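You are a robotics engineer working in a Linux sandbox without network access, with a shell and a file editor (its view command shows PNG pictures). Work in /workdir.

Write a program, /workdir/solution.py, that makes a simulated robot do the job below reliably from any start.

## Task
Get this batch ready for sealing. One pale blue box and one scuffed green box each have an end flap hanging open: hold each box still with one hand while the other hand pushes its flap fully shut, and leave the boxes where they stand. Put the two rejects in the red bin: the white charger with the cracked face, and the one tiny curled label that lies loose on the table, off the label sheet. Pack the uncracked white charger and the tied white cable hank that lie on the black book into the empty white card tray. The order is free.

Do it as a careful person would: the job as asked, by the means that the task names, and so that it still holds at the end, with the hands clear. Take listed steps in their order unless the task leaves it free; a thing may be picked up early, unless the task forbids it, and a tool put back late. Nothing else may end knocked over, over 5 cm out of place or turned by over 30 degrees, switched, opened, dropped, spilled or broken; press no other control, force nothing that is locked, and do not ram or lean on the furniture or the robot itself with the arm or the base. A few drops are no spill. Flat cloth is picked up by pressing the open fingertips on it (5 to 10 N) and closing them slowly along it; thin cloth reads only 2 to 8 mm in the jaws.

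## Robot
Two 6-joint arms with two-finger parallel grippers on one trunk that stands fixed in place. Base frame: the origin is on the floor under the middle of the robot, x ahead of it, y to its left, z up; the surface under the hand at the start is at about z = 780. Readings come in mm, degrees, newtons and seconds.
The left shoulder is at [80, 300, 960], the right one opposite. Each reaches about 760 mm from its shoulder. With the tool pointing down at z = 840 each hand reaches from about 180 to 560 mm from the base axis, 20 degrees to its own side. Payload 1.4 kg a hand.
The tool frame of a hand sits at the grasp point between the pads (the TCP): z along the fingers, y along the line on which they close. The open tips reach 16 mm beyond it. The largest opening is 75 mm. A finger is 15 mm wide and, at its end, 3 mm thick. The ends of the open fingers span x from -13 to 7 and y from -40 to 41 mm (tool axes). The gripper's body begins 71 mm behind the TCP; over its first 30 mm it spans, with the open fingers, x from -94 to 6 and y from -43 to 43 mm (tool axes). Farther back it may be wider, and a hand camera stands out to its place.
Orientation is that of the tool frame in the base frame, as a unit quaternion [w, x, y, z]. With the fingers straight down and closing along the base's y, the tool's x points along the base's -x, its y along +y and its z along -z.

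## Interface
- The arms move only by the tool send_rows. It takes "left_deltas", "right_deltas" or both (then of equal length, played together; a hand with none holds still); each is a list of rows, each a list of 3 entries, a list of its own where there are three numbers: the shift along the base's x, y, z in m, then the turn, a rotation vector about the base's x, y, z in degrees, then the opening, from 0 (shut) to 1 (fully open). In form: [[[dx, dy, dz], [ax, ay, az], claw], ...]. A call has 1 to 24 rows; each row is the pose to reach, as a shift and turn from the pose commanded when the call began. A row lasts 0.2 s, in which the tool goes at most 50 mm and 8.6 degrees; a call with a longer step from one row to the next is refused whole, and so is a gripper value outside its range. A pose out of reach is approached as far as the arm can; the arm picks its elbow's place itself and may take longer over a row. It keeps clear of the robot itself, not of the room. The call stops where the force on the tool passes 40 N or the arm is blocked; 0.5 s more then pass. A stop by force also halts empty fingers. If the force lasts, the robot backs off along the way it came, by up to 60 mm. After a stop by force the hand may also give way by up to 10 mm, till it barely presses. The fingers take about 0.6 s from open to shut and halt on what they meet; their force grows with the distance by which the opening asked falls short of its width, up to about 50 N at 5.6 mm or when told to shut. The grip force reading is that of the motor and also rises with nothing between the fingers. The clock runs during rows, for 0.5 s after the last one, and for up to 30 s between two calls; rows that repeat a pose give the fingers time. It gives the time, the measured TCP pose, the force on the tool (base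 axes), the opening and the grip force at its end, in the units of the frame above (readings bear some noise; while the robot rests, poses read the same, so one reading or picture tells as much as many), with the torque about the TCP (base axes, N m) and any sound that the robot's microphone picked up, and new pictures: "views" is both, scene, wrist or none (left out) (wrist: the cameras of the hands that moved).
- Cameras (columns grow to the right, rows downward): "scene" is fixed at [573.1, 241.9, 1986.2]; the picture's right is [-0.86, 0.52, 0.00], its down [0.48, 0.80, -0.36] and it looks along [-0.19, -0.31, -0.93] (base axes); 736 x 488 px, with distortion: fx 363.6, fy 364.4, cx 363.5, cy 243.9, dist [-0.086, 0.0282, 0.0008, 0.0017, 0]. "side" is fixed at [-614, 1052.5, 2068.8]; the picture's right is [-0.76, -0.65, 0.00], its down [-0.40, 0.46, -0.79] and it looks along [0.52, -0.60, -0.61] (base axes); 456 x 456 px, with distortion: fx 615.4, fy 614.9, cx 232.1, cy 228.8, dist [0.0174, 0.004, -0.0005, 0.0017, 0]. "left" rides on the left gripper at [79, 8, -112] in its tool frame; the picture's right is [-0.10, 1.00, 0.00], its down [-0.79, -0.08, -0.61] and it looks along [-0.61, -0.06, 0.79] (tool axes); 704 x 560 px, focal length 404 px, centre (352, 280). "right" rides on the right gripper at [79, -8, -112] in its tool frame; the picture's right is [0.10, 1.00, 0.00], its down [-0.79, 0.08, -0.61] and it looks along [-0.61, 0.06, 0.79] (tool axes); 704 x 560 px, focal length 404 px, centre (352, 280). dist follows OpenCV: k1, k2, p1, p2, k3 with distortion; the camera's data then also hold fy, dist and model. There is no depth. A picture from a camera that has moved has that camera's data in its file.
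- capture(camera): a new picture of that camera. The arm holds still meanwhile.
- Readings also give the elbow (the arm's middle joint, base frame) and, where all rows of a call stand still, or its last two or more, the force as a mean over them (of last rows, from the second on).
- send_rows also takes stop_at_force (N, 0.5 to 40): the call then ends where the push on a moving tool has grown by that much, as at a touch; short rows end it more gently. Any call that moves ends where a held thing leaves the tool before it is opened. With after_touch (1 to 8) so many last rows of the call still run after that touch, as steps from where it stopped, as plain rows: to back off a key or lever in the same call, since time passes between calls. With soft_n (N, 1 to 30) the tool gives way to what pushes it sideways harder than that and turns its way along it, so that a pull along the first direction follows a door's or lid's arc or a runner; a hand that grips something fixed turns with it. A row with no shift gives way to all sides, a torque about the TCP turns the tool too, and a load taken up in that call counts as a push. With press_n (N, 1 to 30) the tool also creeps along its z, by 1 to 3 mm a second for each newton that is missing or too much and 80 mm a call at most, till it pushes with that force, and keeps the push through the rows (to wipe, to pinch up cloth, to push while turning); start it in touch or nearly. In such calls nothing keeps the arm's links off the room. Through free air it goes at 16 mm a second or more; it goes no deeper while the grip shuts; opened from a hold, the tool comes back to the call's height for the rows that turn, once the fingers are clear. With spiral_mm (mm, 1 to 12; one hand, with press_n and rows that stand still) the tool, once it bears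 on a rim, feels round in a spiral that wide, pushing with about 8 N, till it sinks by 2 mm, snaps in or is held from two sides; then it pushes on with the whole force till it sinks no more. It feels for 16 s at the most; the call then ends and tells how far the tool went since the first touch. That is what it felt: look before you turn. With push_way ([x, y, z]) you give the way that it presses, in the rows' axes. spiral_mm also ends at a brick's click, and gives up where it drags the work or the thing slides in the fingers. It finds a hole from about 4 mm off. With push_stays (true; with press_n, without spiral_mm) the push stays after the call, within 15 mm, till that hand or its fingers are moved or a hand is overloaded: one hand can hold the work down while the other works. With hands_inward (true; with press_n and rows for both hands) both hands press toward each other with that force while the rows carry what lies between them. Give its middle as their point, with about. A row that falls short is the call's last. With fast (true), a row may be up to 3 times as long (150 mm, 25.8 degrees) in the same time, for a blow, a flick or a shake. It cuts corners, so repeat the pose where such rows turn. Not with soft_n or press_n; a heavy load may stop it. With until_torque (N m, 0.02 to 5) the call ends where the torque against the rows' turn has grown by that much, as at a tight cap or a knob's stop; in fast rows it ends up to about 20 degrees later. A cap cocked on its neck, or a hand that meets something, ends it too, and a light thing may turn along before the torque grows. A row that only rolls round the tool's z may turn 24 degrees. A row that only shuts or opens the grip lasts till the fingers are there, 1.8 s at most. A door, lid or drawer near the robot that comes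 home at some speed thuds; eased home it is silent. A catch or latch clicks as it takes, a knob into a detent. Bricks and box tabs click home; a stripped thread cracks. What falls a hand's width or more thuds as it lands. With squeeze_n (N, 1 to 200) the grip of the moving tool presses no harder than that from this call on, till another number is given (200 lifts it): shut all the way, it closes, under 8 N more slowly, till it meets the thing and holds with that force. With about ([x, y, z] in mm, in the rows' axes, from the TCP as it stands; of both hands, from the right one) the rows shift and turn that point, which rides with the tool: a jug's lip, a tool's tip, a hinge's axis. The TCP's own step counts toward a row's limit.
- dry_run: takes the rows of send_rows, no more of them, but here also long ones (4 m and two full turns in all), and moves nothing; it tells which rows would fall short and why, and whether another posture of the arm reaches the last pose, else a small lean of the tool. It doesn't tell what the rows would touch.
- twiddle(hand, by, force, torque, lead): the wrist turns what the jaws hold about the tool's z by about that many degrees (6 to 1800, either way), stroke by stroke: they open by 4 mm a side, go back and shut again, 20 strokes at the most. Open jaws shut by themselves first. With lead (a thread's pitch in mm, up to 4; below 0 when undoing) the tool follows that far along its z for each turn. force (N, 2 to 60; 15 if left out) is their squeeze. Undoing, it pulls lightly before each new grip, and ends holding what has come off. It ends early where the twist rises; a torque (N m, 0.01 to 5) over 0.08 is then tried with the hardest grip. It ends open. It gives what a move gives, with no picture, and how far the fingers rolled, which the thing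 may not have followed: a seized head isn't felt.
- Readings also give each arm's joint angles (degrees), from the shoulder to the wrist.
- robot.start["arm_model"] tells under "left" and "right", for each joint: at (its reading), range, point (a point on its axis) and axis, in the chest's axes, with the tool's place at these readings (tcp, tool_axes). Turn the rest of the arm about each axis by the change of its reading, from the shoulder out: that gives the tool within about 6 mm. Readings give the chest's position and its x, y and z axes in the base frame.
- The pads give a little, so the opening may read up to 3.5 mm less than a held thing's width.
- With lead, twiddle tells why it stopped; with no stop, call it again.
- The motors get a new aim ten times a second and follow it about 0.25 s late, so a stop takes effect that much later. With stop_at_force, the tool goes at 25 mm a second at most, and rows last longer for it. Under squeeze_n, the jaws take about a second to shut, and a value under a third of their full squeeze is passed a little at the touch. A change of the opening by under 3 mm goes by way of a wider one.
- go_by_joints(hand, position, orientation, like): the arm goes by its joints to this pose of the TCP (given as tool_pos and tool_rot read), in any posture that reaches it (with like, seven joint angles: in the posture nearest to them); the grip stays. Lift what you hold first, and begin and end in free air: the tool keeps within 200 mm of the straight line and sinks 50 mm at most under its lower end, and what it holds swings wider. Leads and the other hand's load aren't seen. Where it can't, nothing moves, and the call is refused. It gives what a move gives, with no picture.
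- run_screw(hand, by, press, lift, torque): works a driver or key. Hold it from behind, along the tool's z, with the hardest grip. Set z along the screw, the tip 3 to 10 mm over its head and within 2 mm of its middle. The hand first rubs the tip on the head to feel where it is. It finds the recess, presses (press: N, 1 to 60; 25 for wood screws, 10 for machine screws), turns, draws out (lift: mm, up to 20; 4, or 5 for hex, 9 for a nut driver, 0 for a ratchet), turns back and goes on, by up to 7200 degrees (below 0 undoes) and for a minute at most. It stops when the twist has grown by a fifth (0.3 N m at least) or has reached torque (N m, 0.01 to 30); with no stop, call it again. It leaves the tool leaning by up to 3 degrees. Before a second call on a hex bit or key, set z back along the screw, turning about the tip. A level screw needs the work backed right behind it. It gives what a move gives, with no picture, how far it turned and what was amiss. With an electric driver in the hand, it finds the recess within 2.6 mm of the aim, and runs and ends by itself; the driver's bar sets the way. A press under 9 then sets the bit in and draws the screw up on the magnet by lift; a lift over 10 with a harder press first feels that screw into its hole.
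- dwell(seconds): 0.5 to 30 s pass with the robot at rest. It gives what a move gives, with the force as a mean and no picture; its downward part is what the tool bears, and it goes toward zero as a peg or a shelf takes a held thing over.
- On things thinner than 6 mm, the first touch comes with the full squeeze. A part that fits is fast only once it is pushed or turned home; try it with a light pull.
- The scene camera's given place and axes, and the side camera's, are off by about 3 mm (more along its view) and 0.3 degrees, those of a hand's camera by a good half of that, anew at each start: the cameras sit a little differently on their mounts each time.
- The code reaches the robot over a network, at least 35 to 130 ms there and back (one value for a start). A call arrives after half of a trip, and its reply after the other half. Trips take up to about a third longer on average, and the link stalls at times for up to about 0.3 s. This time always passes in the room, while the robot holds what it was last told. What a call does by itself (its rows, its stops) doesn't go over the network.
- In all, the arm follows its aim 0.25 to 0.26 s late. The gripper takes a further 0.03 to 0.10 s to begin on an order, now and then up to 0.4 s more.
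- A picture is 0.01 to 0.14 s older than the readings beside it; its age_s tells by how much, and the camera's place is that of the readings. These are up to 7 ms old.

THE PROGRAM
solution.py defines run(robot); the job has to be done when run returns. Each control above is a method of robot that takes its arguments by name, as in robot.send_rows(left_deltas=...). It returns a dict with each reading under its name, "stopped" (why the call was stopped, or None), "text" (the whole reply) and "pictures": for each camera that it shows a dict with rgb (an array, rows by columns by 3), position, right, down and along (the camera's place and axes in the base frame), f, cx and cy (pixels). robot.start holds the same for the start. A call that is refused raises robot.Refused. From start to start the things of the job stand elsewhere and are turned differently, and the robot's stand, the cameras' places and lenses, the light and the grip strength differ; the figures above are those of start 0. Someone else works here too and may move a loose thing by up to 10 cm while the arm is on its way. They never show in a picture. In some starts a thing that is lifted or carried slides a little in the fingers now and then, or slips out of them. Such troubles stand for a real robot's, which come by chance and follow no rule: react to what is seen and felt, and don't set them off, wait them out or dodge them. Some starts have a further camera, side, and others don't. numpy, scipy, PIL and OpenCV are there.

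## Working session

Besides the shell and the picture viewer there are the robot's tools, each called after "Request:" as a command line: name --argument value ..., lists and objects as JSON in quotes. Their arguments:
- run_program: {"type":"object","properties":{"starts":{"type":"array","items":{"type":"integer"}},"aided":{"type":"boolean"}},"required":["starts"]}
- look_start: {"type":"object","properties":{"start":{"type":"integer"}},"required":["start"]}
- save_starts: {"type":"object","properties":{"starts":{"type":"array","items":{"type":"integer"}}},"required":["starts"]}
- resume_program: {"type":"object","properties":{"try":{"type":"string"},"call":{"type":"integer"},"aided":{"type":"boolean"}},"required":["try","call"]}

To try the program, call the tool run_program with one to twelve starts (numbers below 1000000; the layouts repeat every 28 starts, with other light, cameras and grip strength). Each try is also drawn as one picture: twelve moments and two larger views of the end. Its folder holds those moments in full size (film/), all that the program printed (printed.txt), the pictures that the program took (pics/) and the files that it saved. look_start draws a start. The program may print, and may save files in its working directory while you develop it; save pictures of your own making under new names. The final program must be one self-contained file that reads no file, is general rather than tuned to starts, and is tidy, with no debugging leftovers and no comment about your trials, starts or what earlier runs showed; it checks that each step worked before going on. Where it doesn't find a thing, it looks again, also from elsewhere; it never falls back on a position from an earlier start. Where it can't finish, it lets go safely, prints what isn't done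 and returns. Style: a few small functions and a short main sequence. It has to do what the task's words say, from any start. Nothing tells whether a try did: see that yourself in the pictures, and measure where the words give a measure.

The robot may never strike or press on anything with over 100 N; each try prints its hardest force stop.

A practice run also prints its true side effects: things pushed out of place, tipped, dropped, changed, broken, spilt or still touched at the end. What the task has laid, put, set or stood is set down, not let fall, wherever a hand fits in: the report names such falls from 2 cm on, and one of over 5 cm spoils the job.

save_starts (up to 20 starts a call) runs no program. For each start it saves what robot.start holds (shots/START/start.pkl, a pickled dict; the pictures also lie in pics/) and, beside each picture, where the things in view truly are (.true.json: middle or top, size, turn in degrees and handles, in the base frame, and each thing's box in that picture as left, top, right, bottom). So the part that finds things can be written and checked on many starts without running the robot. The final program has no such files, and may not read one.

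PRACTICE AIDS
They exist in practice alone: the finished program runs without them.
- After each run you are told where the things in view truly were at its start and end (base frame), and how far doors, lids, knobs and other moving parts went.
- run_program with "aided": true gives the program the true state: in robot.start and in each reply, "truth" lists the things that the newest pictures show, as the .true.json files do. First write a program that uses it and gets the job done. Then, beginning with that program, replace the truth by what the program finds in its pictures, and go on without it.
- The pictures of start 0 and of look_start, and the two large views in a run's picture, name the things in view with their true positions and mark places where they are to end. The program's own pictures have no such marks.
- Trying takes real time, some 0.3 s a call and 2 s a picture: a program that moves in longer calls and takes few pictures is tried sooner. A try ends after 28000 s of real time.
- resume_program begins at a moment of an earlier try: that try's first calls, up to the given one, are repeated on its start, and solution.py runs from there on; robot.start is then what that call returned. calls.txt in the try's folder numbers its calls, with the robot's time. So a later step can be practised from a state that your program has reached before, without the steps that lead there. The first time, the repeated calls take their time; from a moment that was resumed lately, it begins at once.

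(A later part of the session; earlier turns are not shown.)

```bash
cd /workdir; cat src/a_geo.py src/b_vis.py
```

```text
"""Shuts two box flaps, bins two rejects and packs a tray.

Lengths are in mm and angles in degrees. A pose is a pair (position, rotation matrix); a
thing's place is (x, y, yaw). Things are found by matching block models to the pictures, and
the same matches correct the arms' readings, so all plans are made in true poses.
"""
import copy
import itertools
from collections import namedtuple
from contextlib import suppress
from functools import partial

import cv2
import numpy as np
from scipy.ndimage import gaussian_filter
from scipy.spatial import cKDTree
from scipy.spatial.transform import Rotation

TABLE = 780.
UP = np.array([0., 0., 1.])
SIDE = {'left': 1, 'right': -1}


class Trouble(Exception):
    """A step did not work; its job may be tried again."""


class Missing(Trouble):
    """A thing shows nowhere."""


# ---------------------------------------------------------------- geometry

def rot(axes, *angles):
    """Rotation matrices for turns about successive, moving axes."""
    angles = np.stack(np.broadcast_arrays(*angles), -1).astype(float)
    matrices = Rotation.from_euler(axes.upper(), angles.reshape(-1, len(axes)), degrees=True)
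    return matrices.as_matrix().reshape(angles.shape[:-1] + (3, 3))


def turn(vector):
    return Rotation.from_rotvec(vector, degrees=True).as_matrix()


def inverse(axes):
    return np.swapaxes(axes, -1, -2)


def turn_between(a, b):
    return Rotation.from_matrix(b @ inverse(a)).as_rotvec(degrees=True)


def apply(matrices, vectors):
    return (matrices @ np.asarray(vectors, float)[..., None])[..., 0]


def wrap(angle, period=360):
    return (angle + period / 2) % period - period / 2


def norm(vectors):
    return np.linalg.norm(vectors, axis=-1)


def grid(*axes):
    return np.stack(np.meshgrid(*axes, indexing='ij'), -1).reshape(-1, len(axes)).astype(float)


def span(limit, step):
    count = int(limit / step + 1e-6)
    return np.arange(-count, count + 1) * float(step)


def azimuth(vector):
    return np.degrees(np.arctan2(vector[..., 1], vector[..., 0]))


# ---------------------------------------------------------------- the things, as blocks

# Tones are (brightness, blueness, redness). A colour gives weights under which it stands out
# by about 1, its tone beside the table's, and how far that tone may stray.
WHITE = (.9, 1.5, 0), (.6, .21, -.05), (1.1, .2, .2)
BLACK = (-.5, 3.2, 0), (-.5, .23, -.06), (.7, .2, .2)
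BLUE = (.25, 1.25, -1.9), (.6, .35, -.2), (1.5, .25, .15)
GREEN = (.2, -1.3, -1.5), (.3, -.42, -.26), (1.5, .35, .2)
RED = (0, 0, 1.3), (-.3, -.2, .8), (1.5, .5, .5)

Block = namedtuple('Block', 'centre half axes colour dip rounding', defaults=[0, .01])
Flap = namedtuple('Flap', 'hinge length sense colour tab')


def block(x, y, z, colour=None, hinge=(0, 0, 0), angle=0):
    """A block over the given ranges (one number: from -n to n), turned about a hinge along x."""
    low, high = np.array([(-r, r) if np.isscalar(r) else r for r in (x, y, z)], float).T
    axes = rot('x', angle)
    return Block(hinge + axes @ ((low + high) / 2), (high - low) / 2, axes, colour)


def placed(blocks, place, base=TABLE):
    axes = rot('z', place[2])
    return [b._replace(centre=axes @ b.centre + (*place[:2], base), axes=axes @ b.axes) for b in blocks]


def strand(a, b):
    return placed([block(norm(b - a) / 2, 2, (2, 14), WHITE)], (*(a + b) / 2, azimuth(b - a)), 0)[0]


def folded_label(angle, height):
    """The label's two halves, printed side up at angle 0, with their fold at this height."""
    return [block(6, y, 0, WHITE, (0, 0, height), angle + curl) for y, curl in (((0, 9), 0), ((-9, 0), -64))]


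CHARGER = block(22.8, 25.7, (.2, 25.8), WHITE)._replace(rounding=5)
PINS = block(10.5, 44, (12, 14))
ON_EDGE = block(12.8, 24.3, (.2, 48.5), WHITE)._replace(rounding=5)
BIN_WALLS = [block(72, (-114, 110), (0, 4)), block(74, (104, 114), (0, 125)), block(72, (-114, -110), (0, 65)),
             *[block(x, (-115, 110), (0, 125)) for x in ((-74, -70), (70, 74))],
             *[block(x, (-117, -112), (0, 125)) for x in ((-74, -58), (58, 74))]]
SHAPES = {
    'blue box': [block(41.5, 66.5, (0, 61), BLUE)],
    'green box': [block(58.5, 75.5, (1.5, 35), GREEN), block(58.5, (-44.5, -4.5), (35, 35), WHITE)],
    'blue stack': [block(89, 67, (0, 122), BLUE)],
    'green stack': [block(58.5, 75.5, (0, 72), GREEN)],
    'book': [block(74.4, 105.2, (1.5, 12.6), BLACK)],
    'sheet': [block(70, 98.5, (0, .4), WHITE)],
    'tray': [block(54.5, 61, (0, 27), WHITE)],
    'bin': [block(73, 115, (0, 125), RED)._replace(dip=60)],
    **dict.fromkeys(('charger', 'cracked charger'), [CHARGER]),
    **dict.fromkeys(('charger on edge', 'cracked charger on edge'), [ON_EDGE]),
    'hank': [strand(side * a, side * b) for side in grid((-1, 1), (-1, 1))
             for a, b in (((6, 6), (9.7, 25)), ((9.7, 25), (2.5, 42)))],
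    'label': folded_label(0, 0),
    'label face down': folded_label(212, 4.8),
}
FLAPS = {'blue box': Flap((0, -66.5, 0), 60, 1, WHITE, 13),
         'green box': Flap((0, -75.5, 34.5), 33.7, -1, GREEN, 0)}
HANGING = 50.
# Things that do not look the same after half a turn.
ONE_WAY = (*FLAPS, 'label')
# The things to carry: as they lie at first, and as they may lie after a fall.
FORMS = {'charger': ('charger', 'charger on edge'), 'hank': ('hank',),
         'cracked charger': ('cracked charger', 'cracked charger on edge'), 'label': ('label', 'label face down')}
REJECTS = FORMS['cracked charger'] + FORMS['label']
GRIP_WIDTH = {'charger': 46, 'cracked charger': 46, 'charger on edge': 26, 'cracked charger on edge': 26,
              'hank': 18, 'label': 12, 'label face down': 12}
SUPPORTS = {'book': 13, 'tray': 2, 'bin': 4}
# What the hands keep clear of, where that differs from what the cameras see.
SOLIDS = {
    'blue stack': [block(99, 77, (0, 125))],
    'green stack': [block(67, 84, (0, 76))],
    'book': [block(75, 105, (-20, 8))],
    'tray': [block(x, 67, (-20, 27)) for x in ((-60, -52), (52, 60))]
            + [block(60, y, (-20, 27)) for y in ((-67, -59), (59, 67))],
    'bin': [wall._replace(half=wall.half + (3, 3, 0)) for wall in BIN_WALLS[1:]],
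    **dict.fromkeys(('charger', 'cracked charger'), [CHARGER, PINS]),
    **dict.fromkeys(('charger on edge', 'cracked charger on edge'), [ON_EDGE, block(1, 44, (12, 34))]),
    'hank': [block(11, 43, (1, 15))],
    'sheet': [],
}
ROOM = [block(2000, 2000, (0, TABLE - 5)), block((-100, 180), 430, (TABLE, 900))]


def shape(name, flap_angle=HANGING):
    if name not in FLAPS or flap_angle < 1:
        return SHAPES[name]
    hinge, length, sense, colour, tab = FLAPS[name]
    half, hung = SHAPES[name][0].half[0] - 1.5, (colour, hinge, sense * flap_angle)
    flap = [block(half, .3, sorted((0, sense * length)), *hung)]
    return SHAPES[name] + flap + [block(half - 2, (0, tab), (length, length), *hung)] * (tab > 0)


def size(name):
    """Half width, half length and height of a thing."""
    return np.max([abs(b.centre) + abs(b.axes) @ b.half for b in SHAPES[name]], 0)


def distance(points, b):
    """Signed distance of points from a block."""
    over = abs((points - b.centre) @ b.axes) - b.half
    return norm(np.maximum(over, 0)) + np.minimum(over.max(-1), 0)


def edges(b, spacing):
    """Short pieces of a block's edges: middle, half of the piece, and the two faces' normals."""
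    pieces = []
    for k, s, t in itertools.product(range(3), (-1, 1), (-1, 1)):
        along, one, two = np.roll(np.eye(3), -k, 0) * [[1], [s], [t]]
        count = int(np.ceil(2 * b.half[k] / spacing)) if b.half[k] > 2 else 0
        for i in range(count):
            middle = (one + two + along * ((2 * i + 1) / count - 1)) * b.half
            middle[2] -= b.dip * ((k, s, t) == (0, -1, 1))
            pieces.append((middle, along * b.half / count, one, two))
    return np.array(pieces).transpose(1, 0, 2)


def hidden(points, eye, b):
    """Whether a block lies between the eye and each point."""
    start = (eye - b.centre) @ b.axes
    ray = (points - eye) @ b.axes + 1e-9
    cuts = (np.array([-1, 1])[:, None, None] * np.maximum(b.half - 1, .01) - start) / ray
    enter, leave = cuts.min(0).max(-1), cuts.max(0).min(-1)
    return (enter < leave) & (enter < .99) & (leave > 0)


# ---------------------------------------------------------------- the arms

DOWN = np.diag([-1., 1., -1.])
WRIST = np.array([-44.2, 0., -166.1])
TIP = np.array([2., 0., 16.])
UPPER_ARM, FOREARM, NECK = 264., 252.2, 74.
# How the joints give, in N mm a degree, from the shoulder out.
STIFFNESS = (1400, 1400, 1400, 210, 175, 175)


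def root(hand):
    return np.array([60., 300. * SIDE[hand], 960.])


def facing(heading, tilt=0, lean=0):
    """The tool's axes when it points down, is tilted toward a heading and leans along its jaws."""
    return rot('zxy', heading, lean, -np.asarray(tilt)) @ DOWN


def arm_coords(hand, position, axes):
    """The wrist's bearing, radius and height, then its pitch, yaw and roll."""
    wrist = position + axes @ WRIST - root(hand)
    bearing = azimuth(wrist)
    angles = Rotation.from_matrix(rot('z', -bearing) @ axes @ DOWN).as_euler('YXZ', degrees=True)
    return np.concatenate([np.stack([bearing, norm(wrist[..., :2]), wrist[..., 2]], -1),
                           angles * (-1, 1, 1)], -1)


def arm_pose(hand, coords):
    bearing, radius, height, pitch, yaw, roll = np.asarray(coords, float).T
    axes = rot('z', bearing) @ rot('yxz', -pitch, yaw, roll) @ DOWN
    wrist = apply(rot('z', bearing), np.stack([radius, 0 * radius, height], -1))
    return root(hand) + wrist - axes @ WRIST, axes


def arm_plane(coords):
    """Distance from shoulder to neck, and the slopes of upper arm and forearm from upright."""
    pitch = np.radians(coords[..., 3])
    out, up = coords[..., 1] - 20 - NECK * np.sin(pitch), coords[..., 2] + NECK * np.cos(pitch)
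    reach = np.hypot(out, up)
    bend = np.arccos(np.clip((reach ** 2 - UPPER_ARM ** 2 - FOREARM ** 2) / (2 * UPPER_ARM * FOREARM), -1, 1))
    upper = np.arctan2(out, up) - np.arctan2(FOREARM * np.sin(bend), UPPER_ARM + FOREARM * np.cos(bend))
    return reach, np.degrees(upper), np.degrees(upper + bend)


def slack(coords):
    """How far, in degrees or mm, the arm stays from its nearest limit."""
    reach, upper, fore = arm_plane(coords)
    return np.min([512 - reach, 150 - (fore - upper), 87 - abs(166.2 - coords[..., 3] - fore),
                   85 - abs(coords[..., 4]), 116 - abs(coords[..., 5]), 110 - abs(coords[..., 0])], 0)


def joint_lines(hand, position, axes):
    """A point on each joint's axis, and that axis, from the shoulder out."""
    coords = arm_coords(hand, position, axes)
    plane = rot('z', coords[..., 0])
    neck = plane @ rot('y', -coords[..., 3])
    shoulder, wrist = root(hand) + 20 * plane[..., 0], position + axes @ WRIST
    elbow = shoulder + UPPER_ARM * (plane @ rot('y', arm_plane(coords)[1]))[..., 2]
    return [(root(hand), UP), (shoulder, plane[..., 1]), (elbow, plane[..., 1]),
            (wrist + NECK * neck[..., 2], plane[..., 1]), (wrist, neck[..., 0]), (wrist, axes[..., 2])]


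def swung(pose, lines):
    """A pose after turns about lines, each a point and a rotation vector, from the shoulder out."""
    position, axes = pose
    for point, vector in reversed(lines):
        spin = turn(vector)
        position, axes = point + apply(spin, position - point), spin @ axes
    return position, axes


def pressing(hand, pose, force):
    """The pose to ask for so that the soft joints press the fingertips straight down in this one."""
    tip = pose[0] + pose[1] @ TIP
    return swung(pose, [(point, axis * (np.cross(tip - point, -force * UP) * axis).sum(-1, keepdims=True) / stiffness)
                        for (point, axis), stiffness in zip(joint_lines(hand, *pose), STIFFNESS)])


def finger_sections(depths):
    """Rear edge, front edge and thickness of a finger at these depths along the tool's z."""
    return zip(depths, np.interp(depths, (-55, -25, 0, 16), (-95, -44, -18, -4)),
               np.full(len(depths), 6.), np.interp(depths, (-55, -25, -3, 16), (26, 15.5, 6.5, 3.3)))


def hand_hulls(width):
    """Corners of the convex parts of the hand that its own camera sees."""
    fingers = [np.array([(x, side * (width / 2 + y), z) for z, *xs, thick in finger_sections(depths)
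                         for x in xs for y in (0, thick)])
               for depths in ((17, -10), (-10, -55)) for side in (-1, 1)]
    return fingers + [grid((-95, 6), (-width / 2 - 26, width / 2 + 26), (-55, -70)),
                      grid((-95, 7), (-46, 46), (-62, -100))]


# ---------------------------------------------------------------- pictures

class Picture:
    """A picture as (brightness, blueness, redness) with its camera's pose and lens."""

    def __init__(self, data):
        self.position = np.array(data['position'], float)
        self.axes = np.array([data[k] for k in ('right', 'down', 'along')], float).T
        self.focal = np.array([data['f'], data.get('fy', data['f'])])
        self.centre = np.array([data['cx'], data['cy']])
        self.dist = data.get('dist', np.zeros(5))
        red, green, blue = np.log(data['rgb'].astype(np.float32) + 10).transpose(2, 0, 1)
        tones = np.dstack([(red + green + blue) / 3, blue - (red + green) / 2, red - green])
        self.tones = cv2.GaussianBlur(tones, (0, 0), .6)

    def project(self, points):
        seen = (points - self.position) @ self.axes
        depth = np.maximum(seen[..., 2], 1e-3)
        x, y = np.clip(seen[..., 0] / depth, -2, 2), np.clip(seen[..., 1] / depth, -2, 2)
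        k1, k2, p1, p2, k3 = self.dist
        r = x * x + y * y
        gain = 1 + r * (k1 + r * (k2 + r * k3)) + 2 * (p1 * y + p2 * x)
        return self.centre + self.focal * np.stack([x * gain + p2 * r, y * gain + p1 * r], -1)

    def sample(self, pixels):
        """Tones at these pixels; nan where the picture shows nothing."""
        flat = pixels.reshape(-1, 2).astype(np.float32) - .5
        sheet = np.resize(flat, (len(flat) // 2048 + 1, 2048, 2))
        tones = cv2.remap(self.tones, sheet, None, cv2.INTER_LINEAR, borderValue=(np.nan,) * 3)
        return tones.reshape(-1, 3)[:len(flat)].reshape(pixels.shape[:-1] + (3,))

    def at(self, points):
        return self.sample(self.project(points))

    def blank(self, points, margin):
        """Blanks out the part of the picture that these points cover."""
        hull = cv2.convexHull(self.project(points).astype(np.int32))
        mask = cv2.fillConvexPoly(np.zeros(self.tones.shape[:2], np.uint8), hull, 1)
        self.tones[cv2.polylines(mask, [hull], True, 1, 2 * margin) > 0] = np.nan

    def pixel_size(self, point):
        return norm(point - self.position) / self.focal[0]


def table_tone(pictures):
    """The tone that bare table has in these pictures of one camera."""
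    points = grid(np.arange(300, 900, 8), span(450, 8), [TABLE])
    tones = np.concatenate([picture.at(points) for picture in pictures])
    tones = tones[np.isfinite(tones[:, 0])]
    return np.median(tones[tones[:, 1] < np.percentile(tones[:, 1], 60)], 0)


def match(tones, colour):
    return np.exp(-(((tones - colour[..., 1, :]) / colour[..., 2, :]) ** 2).sum(-1))


def probes(blocks, gap):
    """Points just inside and outside the blocks' free edges, normals as long as the rounding, colour."""
    found = []
    for b in blocks:
        middle, piece, one, two = edges(b, np.sqrt(blocks[0].half[:2].max()) * 2)
        keep = abs(piece @ b.axes[2]) < .99 * norm(piece)
        for other in blocks:
            if not np.allclose(other.axes, b.axes):
                keep &= distance(middle @ b.axes.T + b.centre, other) > other.half[0] / 20
        inner = middle - (one + two) * np.minimum(gap, b.half)
        outer = middle + (one + two) * gap
        turned = np.stack([inner, outer, one * b.rounding, two * b.rounding], 1) @ b.axes.T
        turned[:, :2] += b.centre
        found.append(np.concatenate([turned, np.tile(b.colour, (len(middle), 1, 1))], 1)[keep])
    return np.concatenate(found)


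def likeness(picture, pairs, places, base):
    """How well, up to 1, the outline of a thing shows at each of these places."""
    (inner, outer, one, two), colour = pairs[:, :4].transpose(1, 0, 2), pairs[:, 4:]
    axes = rot('z', places[:, 2])
    origin = np.c_[places[:, :2], np.broadcast_to(base, len(places))][:, None]
    sight = (picture.position - origin) @ axes - (inner + outer) / 2
    a, b = ((sight * normal).sum(-1, keepdims=True) for normal in (one, two))
    outline, rounded = (a * b < 0)[..., 0], (abs(b) * one + abs(a) * two) / np.hypot(a, b) - one - two
    within, without = (picture.at((p + rounded) @ inverse(axes) + origin) for p in (inner, outer))
    shows = np.tanh(2.5 * ((within - without) * colour[:, 0]).sum(-1)) * (.4 + .6 * match(within, colour))
    return (np.nan_to_num(shows, nan=.15) * outline).sum(1) / outline.sum(1)


def label_likeness(picture, halves, gap, places, base):
    """How well, up to 1, the picture fits the pale, red-framed label at each place, a shadow's slope aside."""
    points, axes = grid(span(11, gap), span(14, gap), [2]), rot('z', places[:, 2])
    origin = np.c_[places[:, :2], np.broadcast_to(base, len(places))][:, None]
    eye, look = (picture.position - origin) @ axes, 0
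    for half, sense in zip(halves, (1, -1)):
        start, ray = (eye - half.centre) @ half.axes, (points - eye) @ half.axes
        hit = start - ray * start[..., 2:] / ray[..., 2:]
        inset = np.minimum(half.half[0] - abs(hit[..., 0]), half.half[1] - sense * hit[..., 1])
        cover = np.clip(np.minimum(inset, half.half[1] + sense * hit[..., 1]) / gap + .5, 0, 1)
        face = np.sign(start[..., 2])
        frame = (face > 0) * np.exp(-(inset - 1.5) ** 2 / gap) / np.sqrt(max(gap, 1))
        lit = face * half.axes[2, 2] - .6 * (1 - abs(half.axes[2, 2]))
        look = look + cover * (np.stack([lit * (1 - frame) - .3 * frame, 1.8 * frame]) - look)
    tones, slopes = picture.at(points @ inverse(axes) + origin), np.linalg.qr(points)[0]
    seen = np.nan_to_num([tones @ (1, 1, -1), 3 * tones[..., 2]])
    look, seen = (np.hstack(values - values @ slopes @ slopes.T) for values in (look, seen))
    fit = (look * seen).sum(1) / norm(look) / np.hypot(norm(seen), .04 * np.sqrt(len(points)))
    return fit * np.isfinite(tones).all((1, 2))


def climb(score, seeds, steps, rounds=3):
    """Moves each seed to its best neighbour a few times; gives seeds and scores, best first."""
    moves = grid(*[(0, -1, 1)] * len(steps)) * steps
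    for _ in range(rounds):
        tried = seeds[:, None] + moves
        scores = score(tried.reshape(-1, len(steps))).reshape(len(seeds), -1)
        seeds = tried[np.arange(len(seeds)), scores.argmax(1)]
    order = np.argsort(-scores.max(1))
    return seeds[order], scores.max(1)[order]


def around(place, reach, swing=180):
    """An area: the lowest and the highest x, y and yaw."""
    return np.r_[place, 0][:3] + np.outer((-1, 1), (reach, reach, swing))


def inside(area, places):
    return ((area[0] <= places) & (places <= area[1])).all(-1)


def ticks(area, *steps):
    """Evenly spaced values along each of an area's axes."""
    return [(low + high) / 2 + span((high - low) / 2, step) for low, high, step in zip(*area, steps)]


def spots(picture, name, area, base, step):
    """The likeliest middles of a thing in an area: where its colour stands out."""
    xs, ys = ticks(area, step, step)
    points = grid(xs, ys, [0])
    points[:, 2] = base(points) + size(name)[2] / 2
    colour, tones = np.array(SHAPES[name][0].colour), picture.at(points)
    tone = np.tanh(3 * tones @ colour[0] * match(tones, colour)).reshape(len(xs), len(ys))
    shown = np.isfinite(tone)

    def blurred(width):
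        weight = gaussian_filter(shown.astype(float), width / step)
        return gaussian_filter(np.nan_to_num(tone), width / step) / np.maximum(weight, .05)

    width = np.sqrt(size(name)[:2].prod())
    return points[np.argsort((blurred(1.5 * width) - blurred(.5 * width)).ravel()), :2]


def locate(picture, name, area, base, flap_angle, allowed):
    """The best place for a thing in an area, and its likeness there."""
    blocks, radius = shape(name, flap_angle), norm(size(name)[:2])
    finest = picture.pixel_size(np.r_[area.mean(0)[:2], TABLE])
    gap = max(np.sqrt(size(name)[:2].min()) * .9, finest)

    def scorer(gap):
        fit = (partial(label_likeness, picture, blocks, gap) if 'label' in name
               else partial(likeness, picture, probes(blocks, gap)))
        return lambda places: np.where(inside(area, places), fit(places, base(places)), -1)

    middles = spots(picture, name, area, base, gap)
    middles = middles[allowed(middles)][:3000 if name == 'hank' else 400 if 'label' in name else 600]
    yaws = ticks(area, gap, gap, np.degrees(1.5 * gap / radius))[2]
    yaws = yaws[(yaws < yaws[0] + 180) | (name in ONE_WAY)]
    places = np.c_[np.repeat(middles, len(yaws), 0), np.tile(yaws, len(middles))]
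    if not len(places):
        return area.mean(0), 0
    scores = np.concatenate(list(map(scorer(gap), np.array_split(places, len(places) // 2000 + 1))))
    seeds = places[np.argsort(-scores)[:300]]
    for count, part in ((100, .6), (30, .35), (8, .2), (1, .1)):
        steps = np.array([1, 1, np.degrees(1 / radius)]) * gap * part * .7
        seeds, scores = climb(scorer(max(gap * part, finest)), seeds, steps)
        distinct = np.sort(np.unique((seeds / (gap, gap, 30)).round(), axis=0, return_index=True)[1])
        seeds, scores = seeds[distinct[:count]], scores[distinct[:count]]
    return seeds[0], scores[0]


def locate_bin(picture, area):
    """The place in an area at which the bin's walls cover just what is red, and how well they do."""
    xs, ys = ticks(area + [[-300], [300]], 4, 4)
    points = grid(xs, ys, [TABLE + 60])
    red = np.nan_to_num(np.clip((picture.at(points)[:, 2] - .3) * 8, -1, 1))
    walls = np.array([b.centre + b.half * grid(*[(-1, 1)] * 3) for b in BIN_WALLS])

    def cover(place):
        rays = walls @ rot('z', place[2]).T + (*place[:2], TABLE) - picture.position
        cast = picture.position + rays * (TABLE + 60 - picture.position[2]) / np.minimum(rays[..., 2:], -5)
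        mask = np.zeros((len(xs), len(ys)), np.uint8)
        for wall in ((cast - points[0])[..., 1::-1] * 4).astype(np.int32, order='C'):
            cv2.fillConvexPoly(mask, cv2.convexHull(wall), 1, shift=4)
        return red[mask.ravel() > 0].sum() / max(red[red > 0].sum(), 1000)

    def score(places):
        return np.array([cover(place) if inside(area, place) else -1 for place in places])

    x, y = np.median(points[red == red.max(), :2], 0)
    seeds = np.unique(np.clip(grid(x + span(50, 50), y + span(50, 50), ticks(area, 4, 4, 20)[2]), *area), axis=0)
    seeds = seeds[np.argsort(-score(seeds))]
    for step, count in ((16, 12), (8, 6), (4, 3), (2, 2)):
        seeds, scores = climb(score, seeds[:count], np.array([1, 1, .5]) * step)
    return seeds[0], scores[0]


def specks(picture, area):
    """Small pale spots on bare table, the clearest first."""
    points = grid(*ticks(area, 2, 2), [TABLE + 2])
    pale = np.nan_to_num(picture.at(points) @ (1, 1, 1))
    points, pale = points[pale > .1], pale[pale > .1]
    for offset in apply(rot('z', np.arange(0, 360, 30)), (16, 0, 0)):
        around = np.nan_to_num(picture.at(points + offset), nan=1)
        keep = (pale - around @ (1, 1, 1) > .15) & (norm(around[:, 1:]) < .13)
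        points, pale = points[keep], pale[keep]
    found = []
    for point in points[np.argsort(-pale), :2]:
        if all(norm(point - other) > 20 for other in found):
            found.append(point)
    return found
```

```bash
cd /workdir; cat src/c_est.py src/e_arm.py
```

```text
# ---------------------------------------------------------------- what is known

LANDMARKS = ('blue box', 'green box', 'book', 'tray', 'bin')
# Spread of an arm's errors: joint offsets, shift and tilt of its base, then a turn and a shift
# that hold only near the present pose.
ARM_SPREAD = (2, 2, 2, 2.5, 2.5, 3.5, 8, 8, 6, .5, .5, .3, .3, .3, 1.2, 1.2, 1.2)
SCENE_SPREAD = (.3, .3, .3, 3, 3, 5)
# Edges of an open finger, with y counted from its pad.
FINGER_EDGES = np.array([[(5.1, 3.5, 15), (5.1, 5.9, 2.3)], [(5.1, 6.5, -2.7), (4.1, 11.7, -16.7)],
                         [(4.1, 15.4, -24.7), (4.1, 21.2, -38.7)], [(-5.9, .5, 16.3), (-15.9, .3, 4.3)],
                         [(-18.9, .5, 1.3), (-35.9, 1.8, -15.7)]])
RACK_EDGES = np.array([[(4.1, -30, -62.4), (4.1, -20, -62.4)], [(4.1, -35.1, -66.7), (4.1, -35.2, -71.7)]])


def outline(name):
    """Five points on each short piece of a thing's edges."""
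    middle, piece = np.concatenate([edges(b, 20)[:2] + [[b.centre], [0 * UP]] for b in SHAPES[name]], 1)
    distinct = np.unique((middle / 3).round(), axis=0, return_index=True)[1]
    return np.linspace(middle - .8 * piece, middle + .8 * piece, 5, axis=1)[distinct]


OUTLINES = {name: outline(name) for name in LANDMARKS}


def corrected(hand, pose, error):
    """The true pose of a hand that reads this pose."""
    joints = [(point, axis * angle) for (point, axis), angle in zip(joint_lines(hand, *pose), error)]
    position, axes = swung(pose, [(root(hand), np.r_[error[9:11], 0])] + joints)
    return position + error[6:9] + error[14:17], turn(error[11:14]) @ axes


def across(pixels):
    """Unit normals, in the picture, of pieces of edge."""
    along = pixels[..., -1, :] - pixels[..., 0, :]
    return (along[..., ::-1] * (-1, 1) / (norm(along)[..., None] + 1e-9))[..., None, :]


def edge_strength(picture, pixels, gap):
    normal = across(pixels) * gap
    step = (picture.sample(pixels + normal) - picture.sample(pixels - normal)).mean(-2)
    return norm(step * (1, 2, 2))


def mount_shift(hand, picture):
    """How far a hand's camera sits from its given place, by a picture of its open fingers."""
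    side = SIDE[hand]
    ends = np.concatenate([(FINGER_EDGES + (0, 37.5, 0)) * (1, s, 1) for s in (-1, 1)]
                          + [(RACK_EDGES + (0, 37.5, 0)) * (1, side, 1)])
    points = np.linspace(ends[:, 0], ends[:, 1], 6, axis=1)

    def score(shifts):
        strength = edge_strength(picture, picture.project(points - shifts[:, None, None]), gap)
        return np.nan_to_num(strength / (strength + .3)).sum(1) - .004 * norm(shifts) ** 2

    seeds = grid(*[span(4, 2)] * 3)
    for step, gap, count in ((1, 4, 20), (.4, 2, 5), (.15, 1.2, 1)):
        seeds = climb(score, seeds, np.full(3, step))[0][:count]
    return seeds[0]


class World:
    """The places of things and the errors of arms and scene camera, in one Kalman filter."""

    def __init__(self):
        spreads = {'left': ARM_SPREAD, 'right': ARM_SPREAD, 'scene': SCENE_SPREAD,
                   **dict.fromkeys(LANDMARKS, (12, 12, 4))}
        ends = np.cumsum([len(s) for s in spreads.values()])
        self.slot = {name: np.arange(end - len(s), end) for (name, s), end in zip(spreads.items(), ends)}
        self.spread = np.concatenate(list(spreads.values()))
        self.state, self.cov = np.zeros(ends[-1]), np.diag(self.spread ** 2)
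        self.places, self.bases, self.trace = {}, {}, None
        self.flaps = dict.fromkeys(FLAPS, HANGING)

    def forget(self, index, keep=0.):
        """Lets entries of the state lose part or all of their certainty."""
        self.cov[index] *= keep
        self.cov[:, index] *= keep
        self.cov[index, index] += (1 - keep ** 2) * self.spread[index] ** 2

    def arm_moved(self, hand, before, after):
        way = norm(after[0] - before[0]) / 200 + norm(turn_between(before[1], after[1])) / 50
        self.state[self.slot[hand][11:]] *= np.exp(-way)
        self.forget(self.slot[hand][11:], np.exp(-way))

    def put(self, name, place):
        """Notes a thing's place. What lies on it or in it goes along."""
        for other in list(GRIP_WIDTH) * (name in SUPPORTS):
            if self.holds(name, other):
                spin = place[2] - self.places[name][2]
                self.places[other] = place + rot('z', spin) @ (self.places[other] - self.places[name])
        self.places[name] = np.array(place)
        self.bases[name] = self.support(name, np.array([place]))[0]
        if name in LANDMARKS:
            self.state[self.slot[name]] = place
            self.forget(self.slot[name])

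    def lose(self, name, point):
        """Drops a thing's place, and notes where to begin looking for it."""
        self.places.pop(name, None)
        self.trace = point[:2]

    def point(self, name, local=(0, 0, 0)):
        """A point of a thing, given in its own axes."""
        x, y, yaw = self.places[name]
        return np.asarray(local) @ rot('z', yaw).T + (x, y, self.bases[name])

    def blocks(self, name):
        return placed(shape(name, self.flaps.get(name, 0)), self.places[name], self.bases[name])

    def beside(self, name, points):
        """How far points lie beside a thing, seen from above; below 0 over it."""
        gaps = np.full(len(points), np.inf)
        for b in self.blocks(name) if name in self.places else ():
            gaps = np.minimum(gaps, distance(np.c_[points[:, :2], np.full(len(points), b.centre[2])], b))
        return gaps

    def holds(self, container, name):
        return name in self.places and self.beside(container, self.places[name][None])[0] < 0

    def support(self, name, points):
        """The height of what a thing would lie on at these points. Over an edge it lies aslant."""
        return TABLE + sum(rise * np.clip(1 - (self.beside(under, points) - 4) / size(name)[0], 0, 1)
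                           for under, rise in SUPPORTS.items() if name in GRIP_WIDTH) + 0 * points[:, 0]

    def obstacles(self):
        """Blocks to stay clear of. What the fingertips may come down on is set a little lower."""
        found = ROOM
        for name, place in self.places.items():
            blocks = SOLIDS.get(name, shape(name, self.flaps.get(name, 0)))
            found = found + placed(blocks, place, self.bases[name])
        return found

    def screened(self, name, eye):
        """Whether something taller stands between an eye and a part of a thing."""
        points = self.point(name, grid((-1, 1), (-1, 1), [1]) * size(name))
        return any(hidden(points, eye, b).any() for b in self.obstacles()
                   if b.centre[2] + b.half[2] > points[0, 2] + 10)

    def true_pose(self, hand, reading):
        return corrected(hand, reading, self.state[self.slot[hand]])

    def reading(self, hand, pose):
        """What a hand reads in a true pose."""
        position, axes = pose
        for _ in range(3):
            reached = self.true_pose(hand, (position, axes))
            position, axes = position + pose[0] - reached[0], pose[1] @ inverse(reached[1]) @ axes
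        return position, axes

    def visible_edges(self, picture):
        """For each landmark, the pieces of edge that the picture should show."""
        everything = [b for name in self.places for b in self.blocks(name)]
        pieces = {}
        for name in (n for n in LANDMARKS if n in self.places):
            points = self.point(name, OUTLINES[name])
            pixels = picture.project(points)
            shown = np.isfinite(picture.sample(pixels)).all((1, 2)) & (norm(pixels[:, 0] - pixels[:, 4]) > 3)
            shown &= (points[:, 2] - picture.position) @ picture.axes[:, 2] > 30
            shown &= ~np.any([hidden(points[:, 2], picture.position, b) for b in everything], 0)
            pieces[name] = OUTLINES[name][shown]
        return pieces

    def observe(self, picture, camera, aim):
        """Matches the landmarks' edges in a picture. aim gives its camera's pose for an error."""
        def pixels(state):
            picture.position, picture.axes = aim(state[self.slot[camera]])
            points = [np.zeros((0, 5, 3))]
            for name, local in pieces.items():
                x, y, yaw = state[self.slot[name]]
                points.append(local @ rot('z', yaw).T + (x, y, TABLE))
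            return picture.project(np.concatenate(points))

        def slopes(state):
            result, here = np.zeros((len(pixels(state)), 2, len(state))), pixels(state)[:, 2]
            for i in np.concatenate([self.slot[name] for name in (camera,) + LANDMARKS]):
                result[..., i] = (pixels(state + 1e-3 * (np.arange(len(state)) == i))[:, 2] - here) / 1e-3
            return result

        state, share = self.state, 0
        for stage in range(3):
            picture.position, picture.axes = aim(state[self.slot[camera]])
            pieces = self.visible_edges(picture)
            if len(pixels(state)) < 8:
                break
            slope = slopes(state)
            if stage == 0:
                spread = np.median(np.sqrt(np.einsum('nij,jk,nik->n', slope, self.cov, slope)))
                if spread > 6:
                    state = state + rough_fit(picture, pixels(state), slope, self.cov, spread)
                continue
            for reach in ((min(2 * spread + 3, 10), 5), (4, 3))[stage - 1]:
                state, cov, share = self.fine_fit(picture, pixels(state), slope, state, reach)
        if share > .4:
            self.state, self.cov = state, cov
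            self.places.update({n: state[self.slot[n]] for n in LANDMARKS if n in self.places})
        picture.position, picture.axes = aim(self.state[self.slot[camera]])
        return share > .4

    def fine_fit(self, picture, pixels, slope, state, reach):
        """One robust filter step toward the strongest edges within reach; also the share that fits."""
        offsets, normal = span(reach, .25), across(pixels)
        strength = np.nan_to_num(edge_strength(picture, pixels + offsets[:, None, None, None] * normal, 1))
        best = (strength * np.exp(-.5 * (offsets[:, None] / reach) ** 2)).argmax(0)
        trust = strength.max(0) ** 2 / (strength.max(0) ** 2 + .02)
        slope = (normal @ slope)[:, 0]
        wanted = offsets[best] + slope @ (state - self.state)
        for _ in range(4):
            miss = wanted - slope @ (state - self.state)
            weight = .5 * trust / (1 + (3 * miss / reach) ** 2)
            cov = np.linalg.inv(np.linalg.inv(self.cov) + slope.T @ (slope * weight[:, None]))
            state = self.state + cov @ slope.T @ (weight * wanted)
        return state, (cov + cov.T) / 2, np.mean((abs(miss) < 1.5) & (trust > .3))


def rough_fit(picture, pixels, slope, cov, spread):
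    """The change of state, among random ones, that lays the most pieces on edges."""
    scale = np.linalg.cholesky(cov)
    modes = scale @ np.linalg.svd(slope.reshape(-1, len(cov)) @ scale, full_matrices=False)[2][:6].T
    rng = np.random.default_rng(0)
    draws = rng.normal(size=(12000, 6)) * 1.3
    for gap in (8, 5, 3):
        scores = []
        for part in np.array_split(draws, len(draws) // 1000):
            shifts = np.einsum('nij,dj->dni', slope @ modes, part)[:, :, None]
            strength = edge_strength(picture, pixels[:, ::4] + shifts, gap)
            scores.append(np.nan_to_num(strength / (strength + .3), nan=.25).sum(1) - .15 * norm(part) ** 2)
        best = draws[np.argsort(-np.concatenate(scores))[:40]]
        draws = np.r_[best, np.repeat(best, 100, 0) + rng.normal(size=(4000, 6)) * min(gap / spread, .5)]
    return modes @ best[0]


# ---------------------------------------------------------------- moving

class Arm:
    """One arm with its camera. It is given true poses and sends the rows that lead there."""

    def __init__(self, robot, world, hand):
        self.robot, self.world, self.hand = robot, world, hand
        self.other, self.load, self.opening, self.zero = None, None, 75, np.zeros(3)
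        self.way_down, self.preload, self.berth = [], None, 2
        self.note(robot.start)
        picture, (position, axes) = Picture(robot.start['pictures'][hand]), self.reading
        self.eye = (picture.position - position) @ axes, axes.T @ picture.axes
        self.seen_from = self.reading

    def note(self, reply):
        w, x, y, z = reply[self.hand + '_tool_rot']
        self.reading = np.array(reply[self.hand + '_tool_pos']), Rotation.from_quat([x, y, z, w]).as_matrix()
        self.width, self.reply = reply[self.hand + '_width'], reply

    @property
    def pose(self):
        return self.world.true_pose(self.hand, self.reading)

    def coords(self, pose):
        return arm_coords(self.hand, *self.world.reading(self.hand, pose))

    def posed(self, coords):
        return self.world.true_pose(self.hand, arm_pose(self.hand, coords))

    def send(self, poses, step=45, **options):
        """Goes through poses in rows no longer than step; tells why it was stopped, if it was.

        A stop ends the pressing of both arms.
        """
        path = [self.reading]
        for pose in poses:
            (position, axes), goal = path[-1], self.world.reading(self.hand, pose)
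            shift, spin = goal[0] - position, turn_between(axes, goal[1])
            count = int(max(norm(shift) / step, norm(spin) / 8)) + 1
            path += [(position + shift * k / count, turn(spin * k / count) @ axes) for k in range(1, count + 1)]
        for first in range(0, len(path) - 1, 24):
            position, axes = path[first]
            rows = [[((p - position) / 1000).tolist(), turn_between(axes, a).tolist(), self.opening / 75]
                    for p, a in path[first + 1:first + 25]]
            reply = self.robot.send_rows(**{self.hand + '_deltas': rows}, **options)
            self.note(reply)
            self.other.note(reply)
            self.check_load()
            if 'the other arm' in reply['text']:
                self.berth = self.other.berth = min(self.berth + 4, 18)
            if reply['stopped'] or 'out of reach' in reply['text']:
                self.preload = self.other.preload = None
                return reply['stopped'] or 'out of reach'
        return None

    def check_load(self):
        if self.load and (self.width < GRIP_WIDTH[self.load.name] - 13 or 'left the tool' in self.reply['text']):
            name, self.load = self.load.name, None
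            self.world.lose(name, self.pose[0])
            raise Trouble('the %s slipped from the fingers' % name)

    def move(self, poses, step=45):
        """Goes through free air; tells whether the arm reached all the poses."""
        stopped = self.send(poses, step)
        if stopped and stopped != 'out of reach':
            raise Trouble('the %s hand was stopped: %s' % (self.hand, stopped))
        return not stopped

    def settle(self, pose, tolerance):
        """Works off what friction and sag leave between the hand and a pose in free air."""
        for _ in range(6):
            miss = max(norm(self.pose[0] - pose[0]), norm(turn_between(self.pose[1], pose[1])))
            if miss < tolerance or not self.move([pose], 20):
                break
        if norm(self.pose[0] - pose[0]) > 20:
            raise Trouble('the %s hand does not get there' % self.hand)

    def creep(self, pose, way, give, **options):
        """Goes on to a pose along a way till the hand lags by give; tells how far it stays short.

        Once the hand bears on something, it only pushes straight on.
        """
        lag, limit = 0, np.inf
        for _ in range(5):
            short = way @ (pose[0] - self.pose[0])
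            step = np.clip(short, 0, limit)
            position, axes = self.pose if lag > 7 else (pose[0] - short * way, pose[1])
            stopped = self.send([(position + step * way, axes)], 4.5, **options)
            miss = pose[0] - self.pose[0]
            lag, limit = lag + step - short + way @ miss + 15 * bool(stopped), 8
            if lag > give or (way @ miss < 1.8 and (lag > 7 or norm(np.cross(way, miss)) < 1.8)):
                break
        return way @ miss

    def travel(self, goal, opening=None):
        """Goes over everything to a pose. An empty hand takes the given opening on the way."""
        self.leave()
        if opening is not None and not self.load:
            self.opening = opening
        for _ in range(3):
            if self.move(zip(*plan_route(self, goal, max(self.width, self.opening)))):
                return self.settle(goal, 6)
        if norm(self.pose[0] - goal[0]) > 20:
            raise Trouble('the %s hand does not get there' % self.hand)

    def press(self, touch, beyond):
        """Bears on what it touches in one pose by asking for one beyond it, till it leaves."""
        self.preload = touch[0] - beyond[0], touch[1] @ inverse(beyond[1])
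        self.move([touch, beyond, beyond], 5)

    def leave(self):
        """Eases off and goes back up the way that the hand came down."""
        if self.preload:
            (shift, spin), self.preload = self.preload, None
            self.move([(self.pose[0] + shift, spin @ self.pose[1])], 6)
        if self.way_down:
            top, *lower = self.way_down
            self.move([pose for pose in lower[::-1] if pose[0][2] > self.pose[0][2]] + [top], 8)
            self.way_down = []
            self.settle(top, 10)

    def grip(self, opening, squeeze=200):
        self.opening = opening
        self.send([self.pose], squeeze_n=squeeze)

    def rise(self, height):
        position, axes = self.pose
        self.move([self.posed(within_reach(self.coords((position + height * UP, axes))))], 15)

    def park(self):
        goal = self.posed((80 * SIDE[self.hand], 270, 190, 10, 0, 0))
        if norm(goal[0] - self.pose[0]) > 30:
            self.travel(goal)

    def capture(self):
        """A picture in the tool frame."""
        picture = Picture(self.robot.capture(camera=self.hand)['pictures'][self.hand])
        picture.position, picture.axes = self.eye
        picture.tones -= self.zero
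        return picture

    def frame(self, picture, reading):
        """Sets a picture into the room, the hand blanked out; gives its camera's pose for any error."""
        def aim(error):
            position, axes = corrected(self.hand, reading, error)
            return position + axes @ self.eye[0], axes @ self.eye[1]

        picture.position, picture.axes = self.eye
        for hull in hand_hulls(self.width):
            picture.blank(hull, 4)
        if self.load:
            picture.blank(corners(self.load), 14)
        self.world.arm_moved(self.hand, self.seen_from, reading)
        self.seen_from = reading
        picture.position, picture.axes = aim(self.world.state[self.world.slot[self.hand]])
        return aim

    def look(self):
        """A new picture, after learning from the landmarks in it."""
        picture = self.capture()
        self.world.observe(picture, self.hand, self.frame(picture, self.reading))
        return picture


def park(*arms):
    """Takes the arms out to their sides, whichever can go first."""
    for arm in arms * 2:
        with suppress(Trouble):
            arm.park()
```

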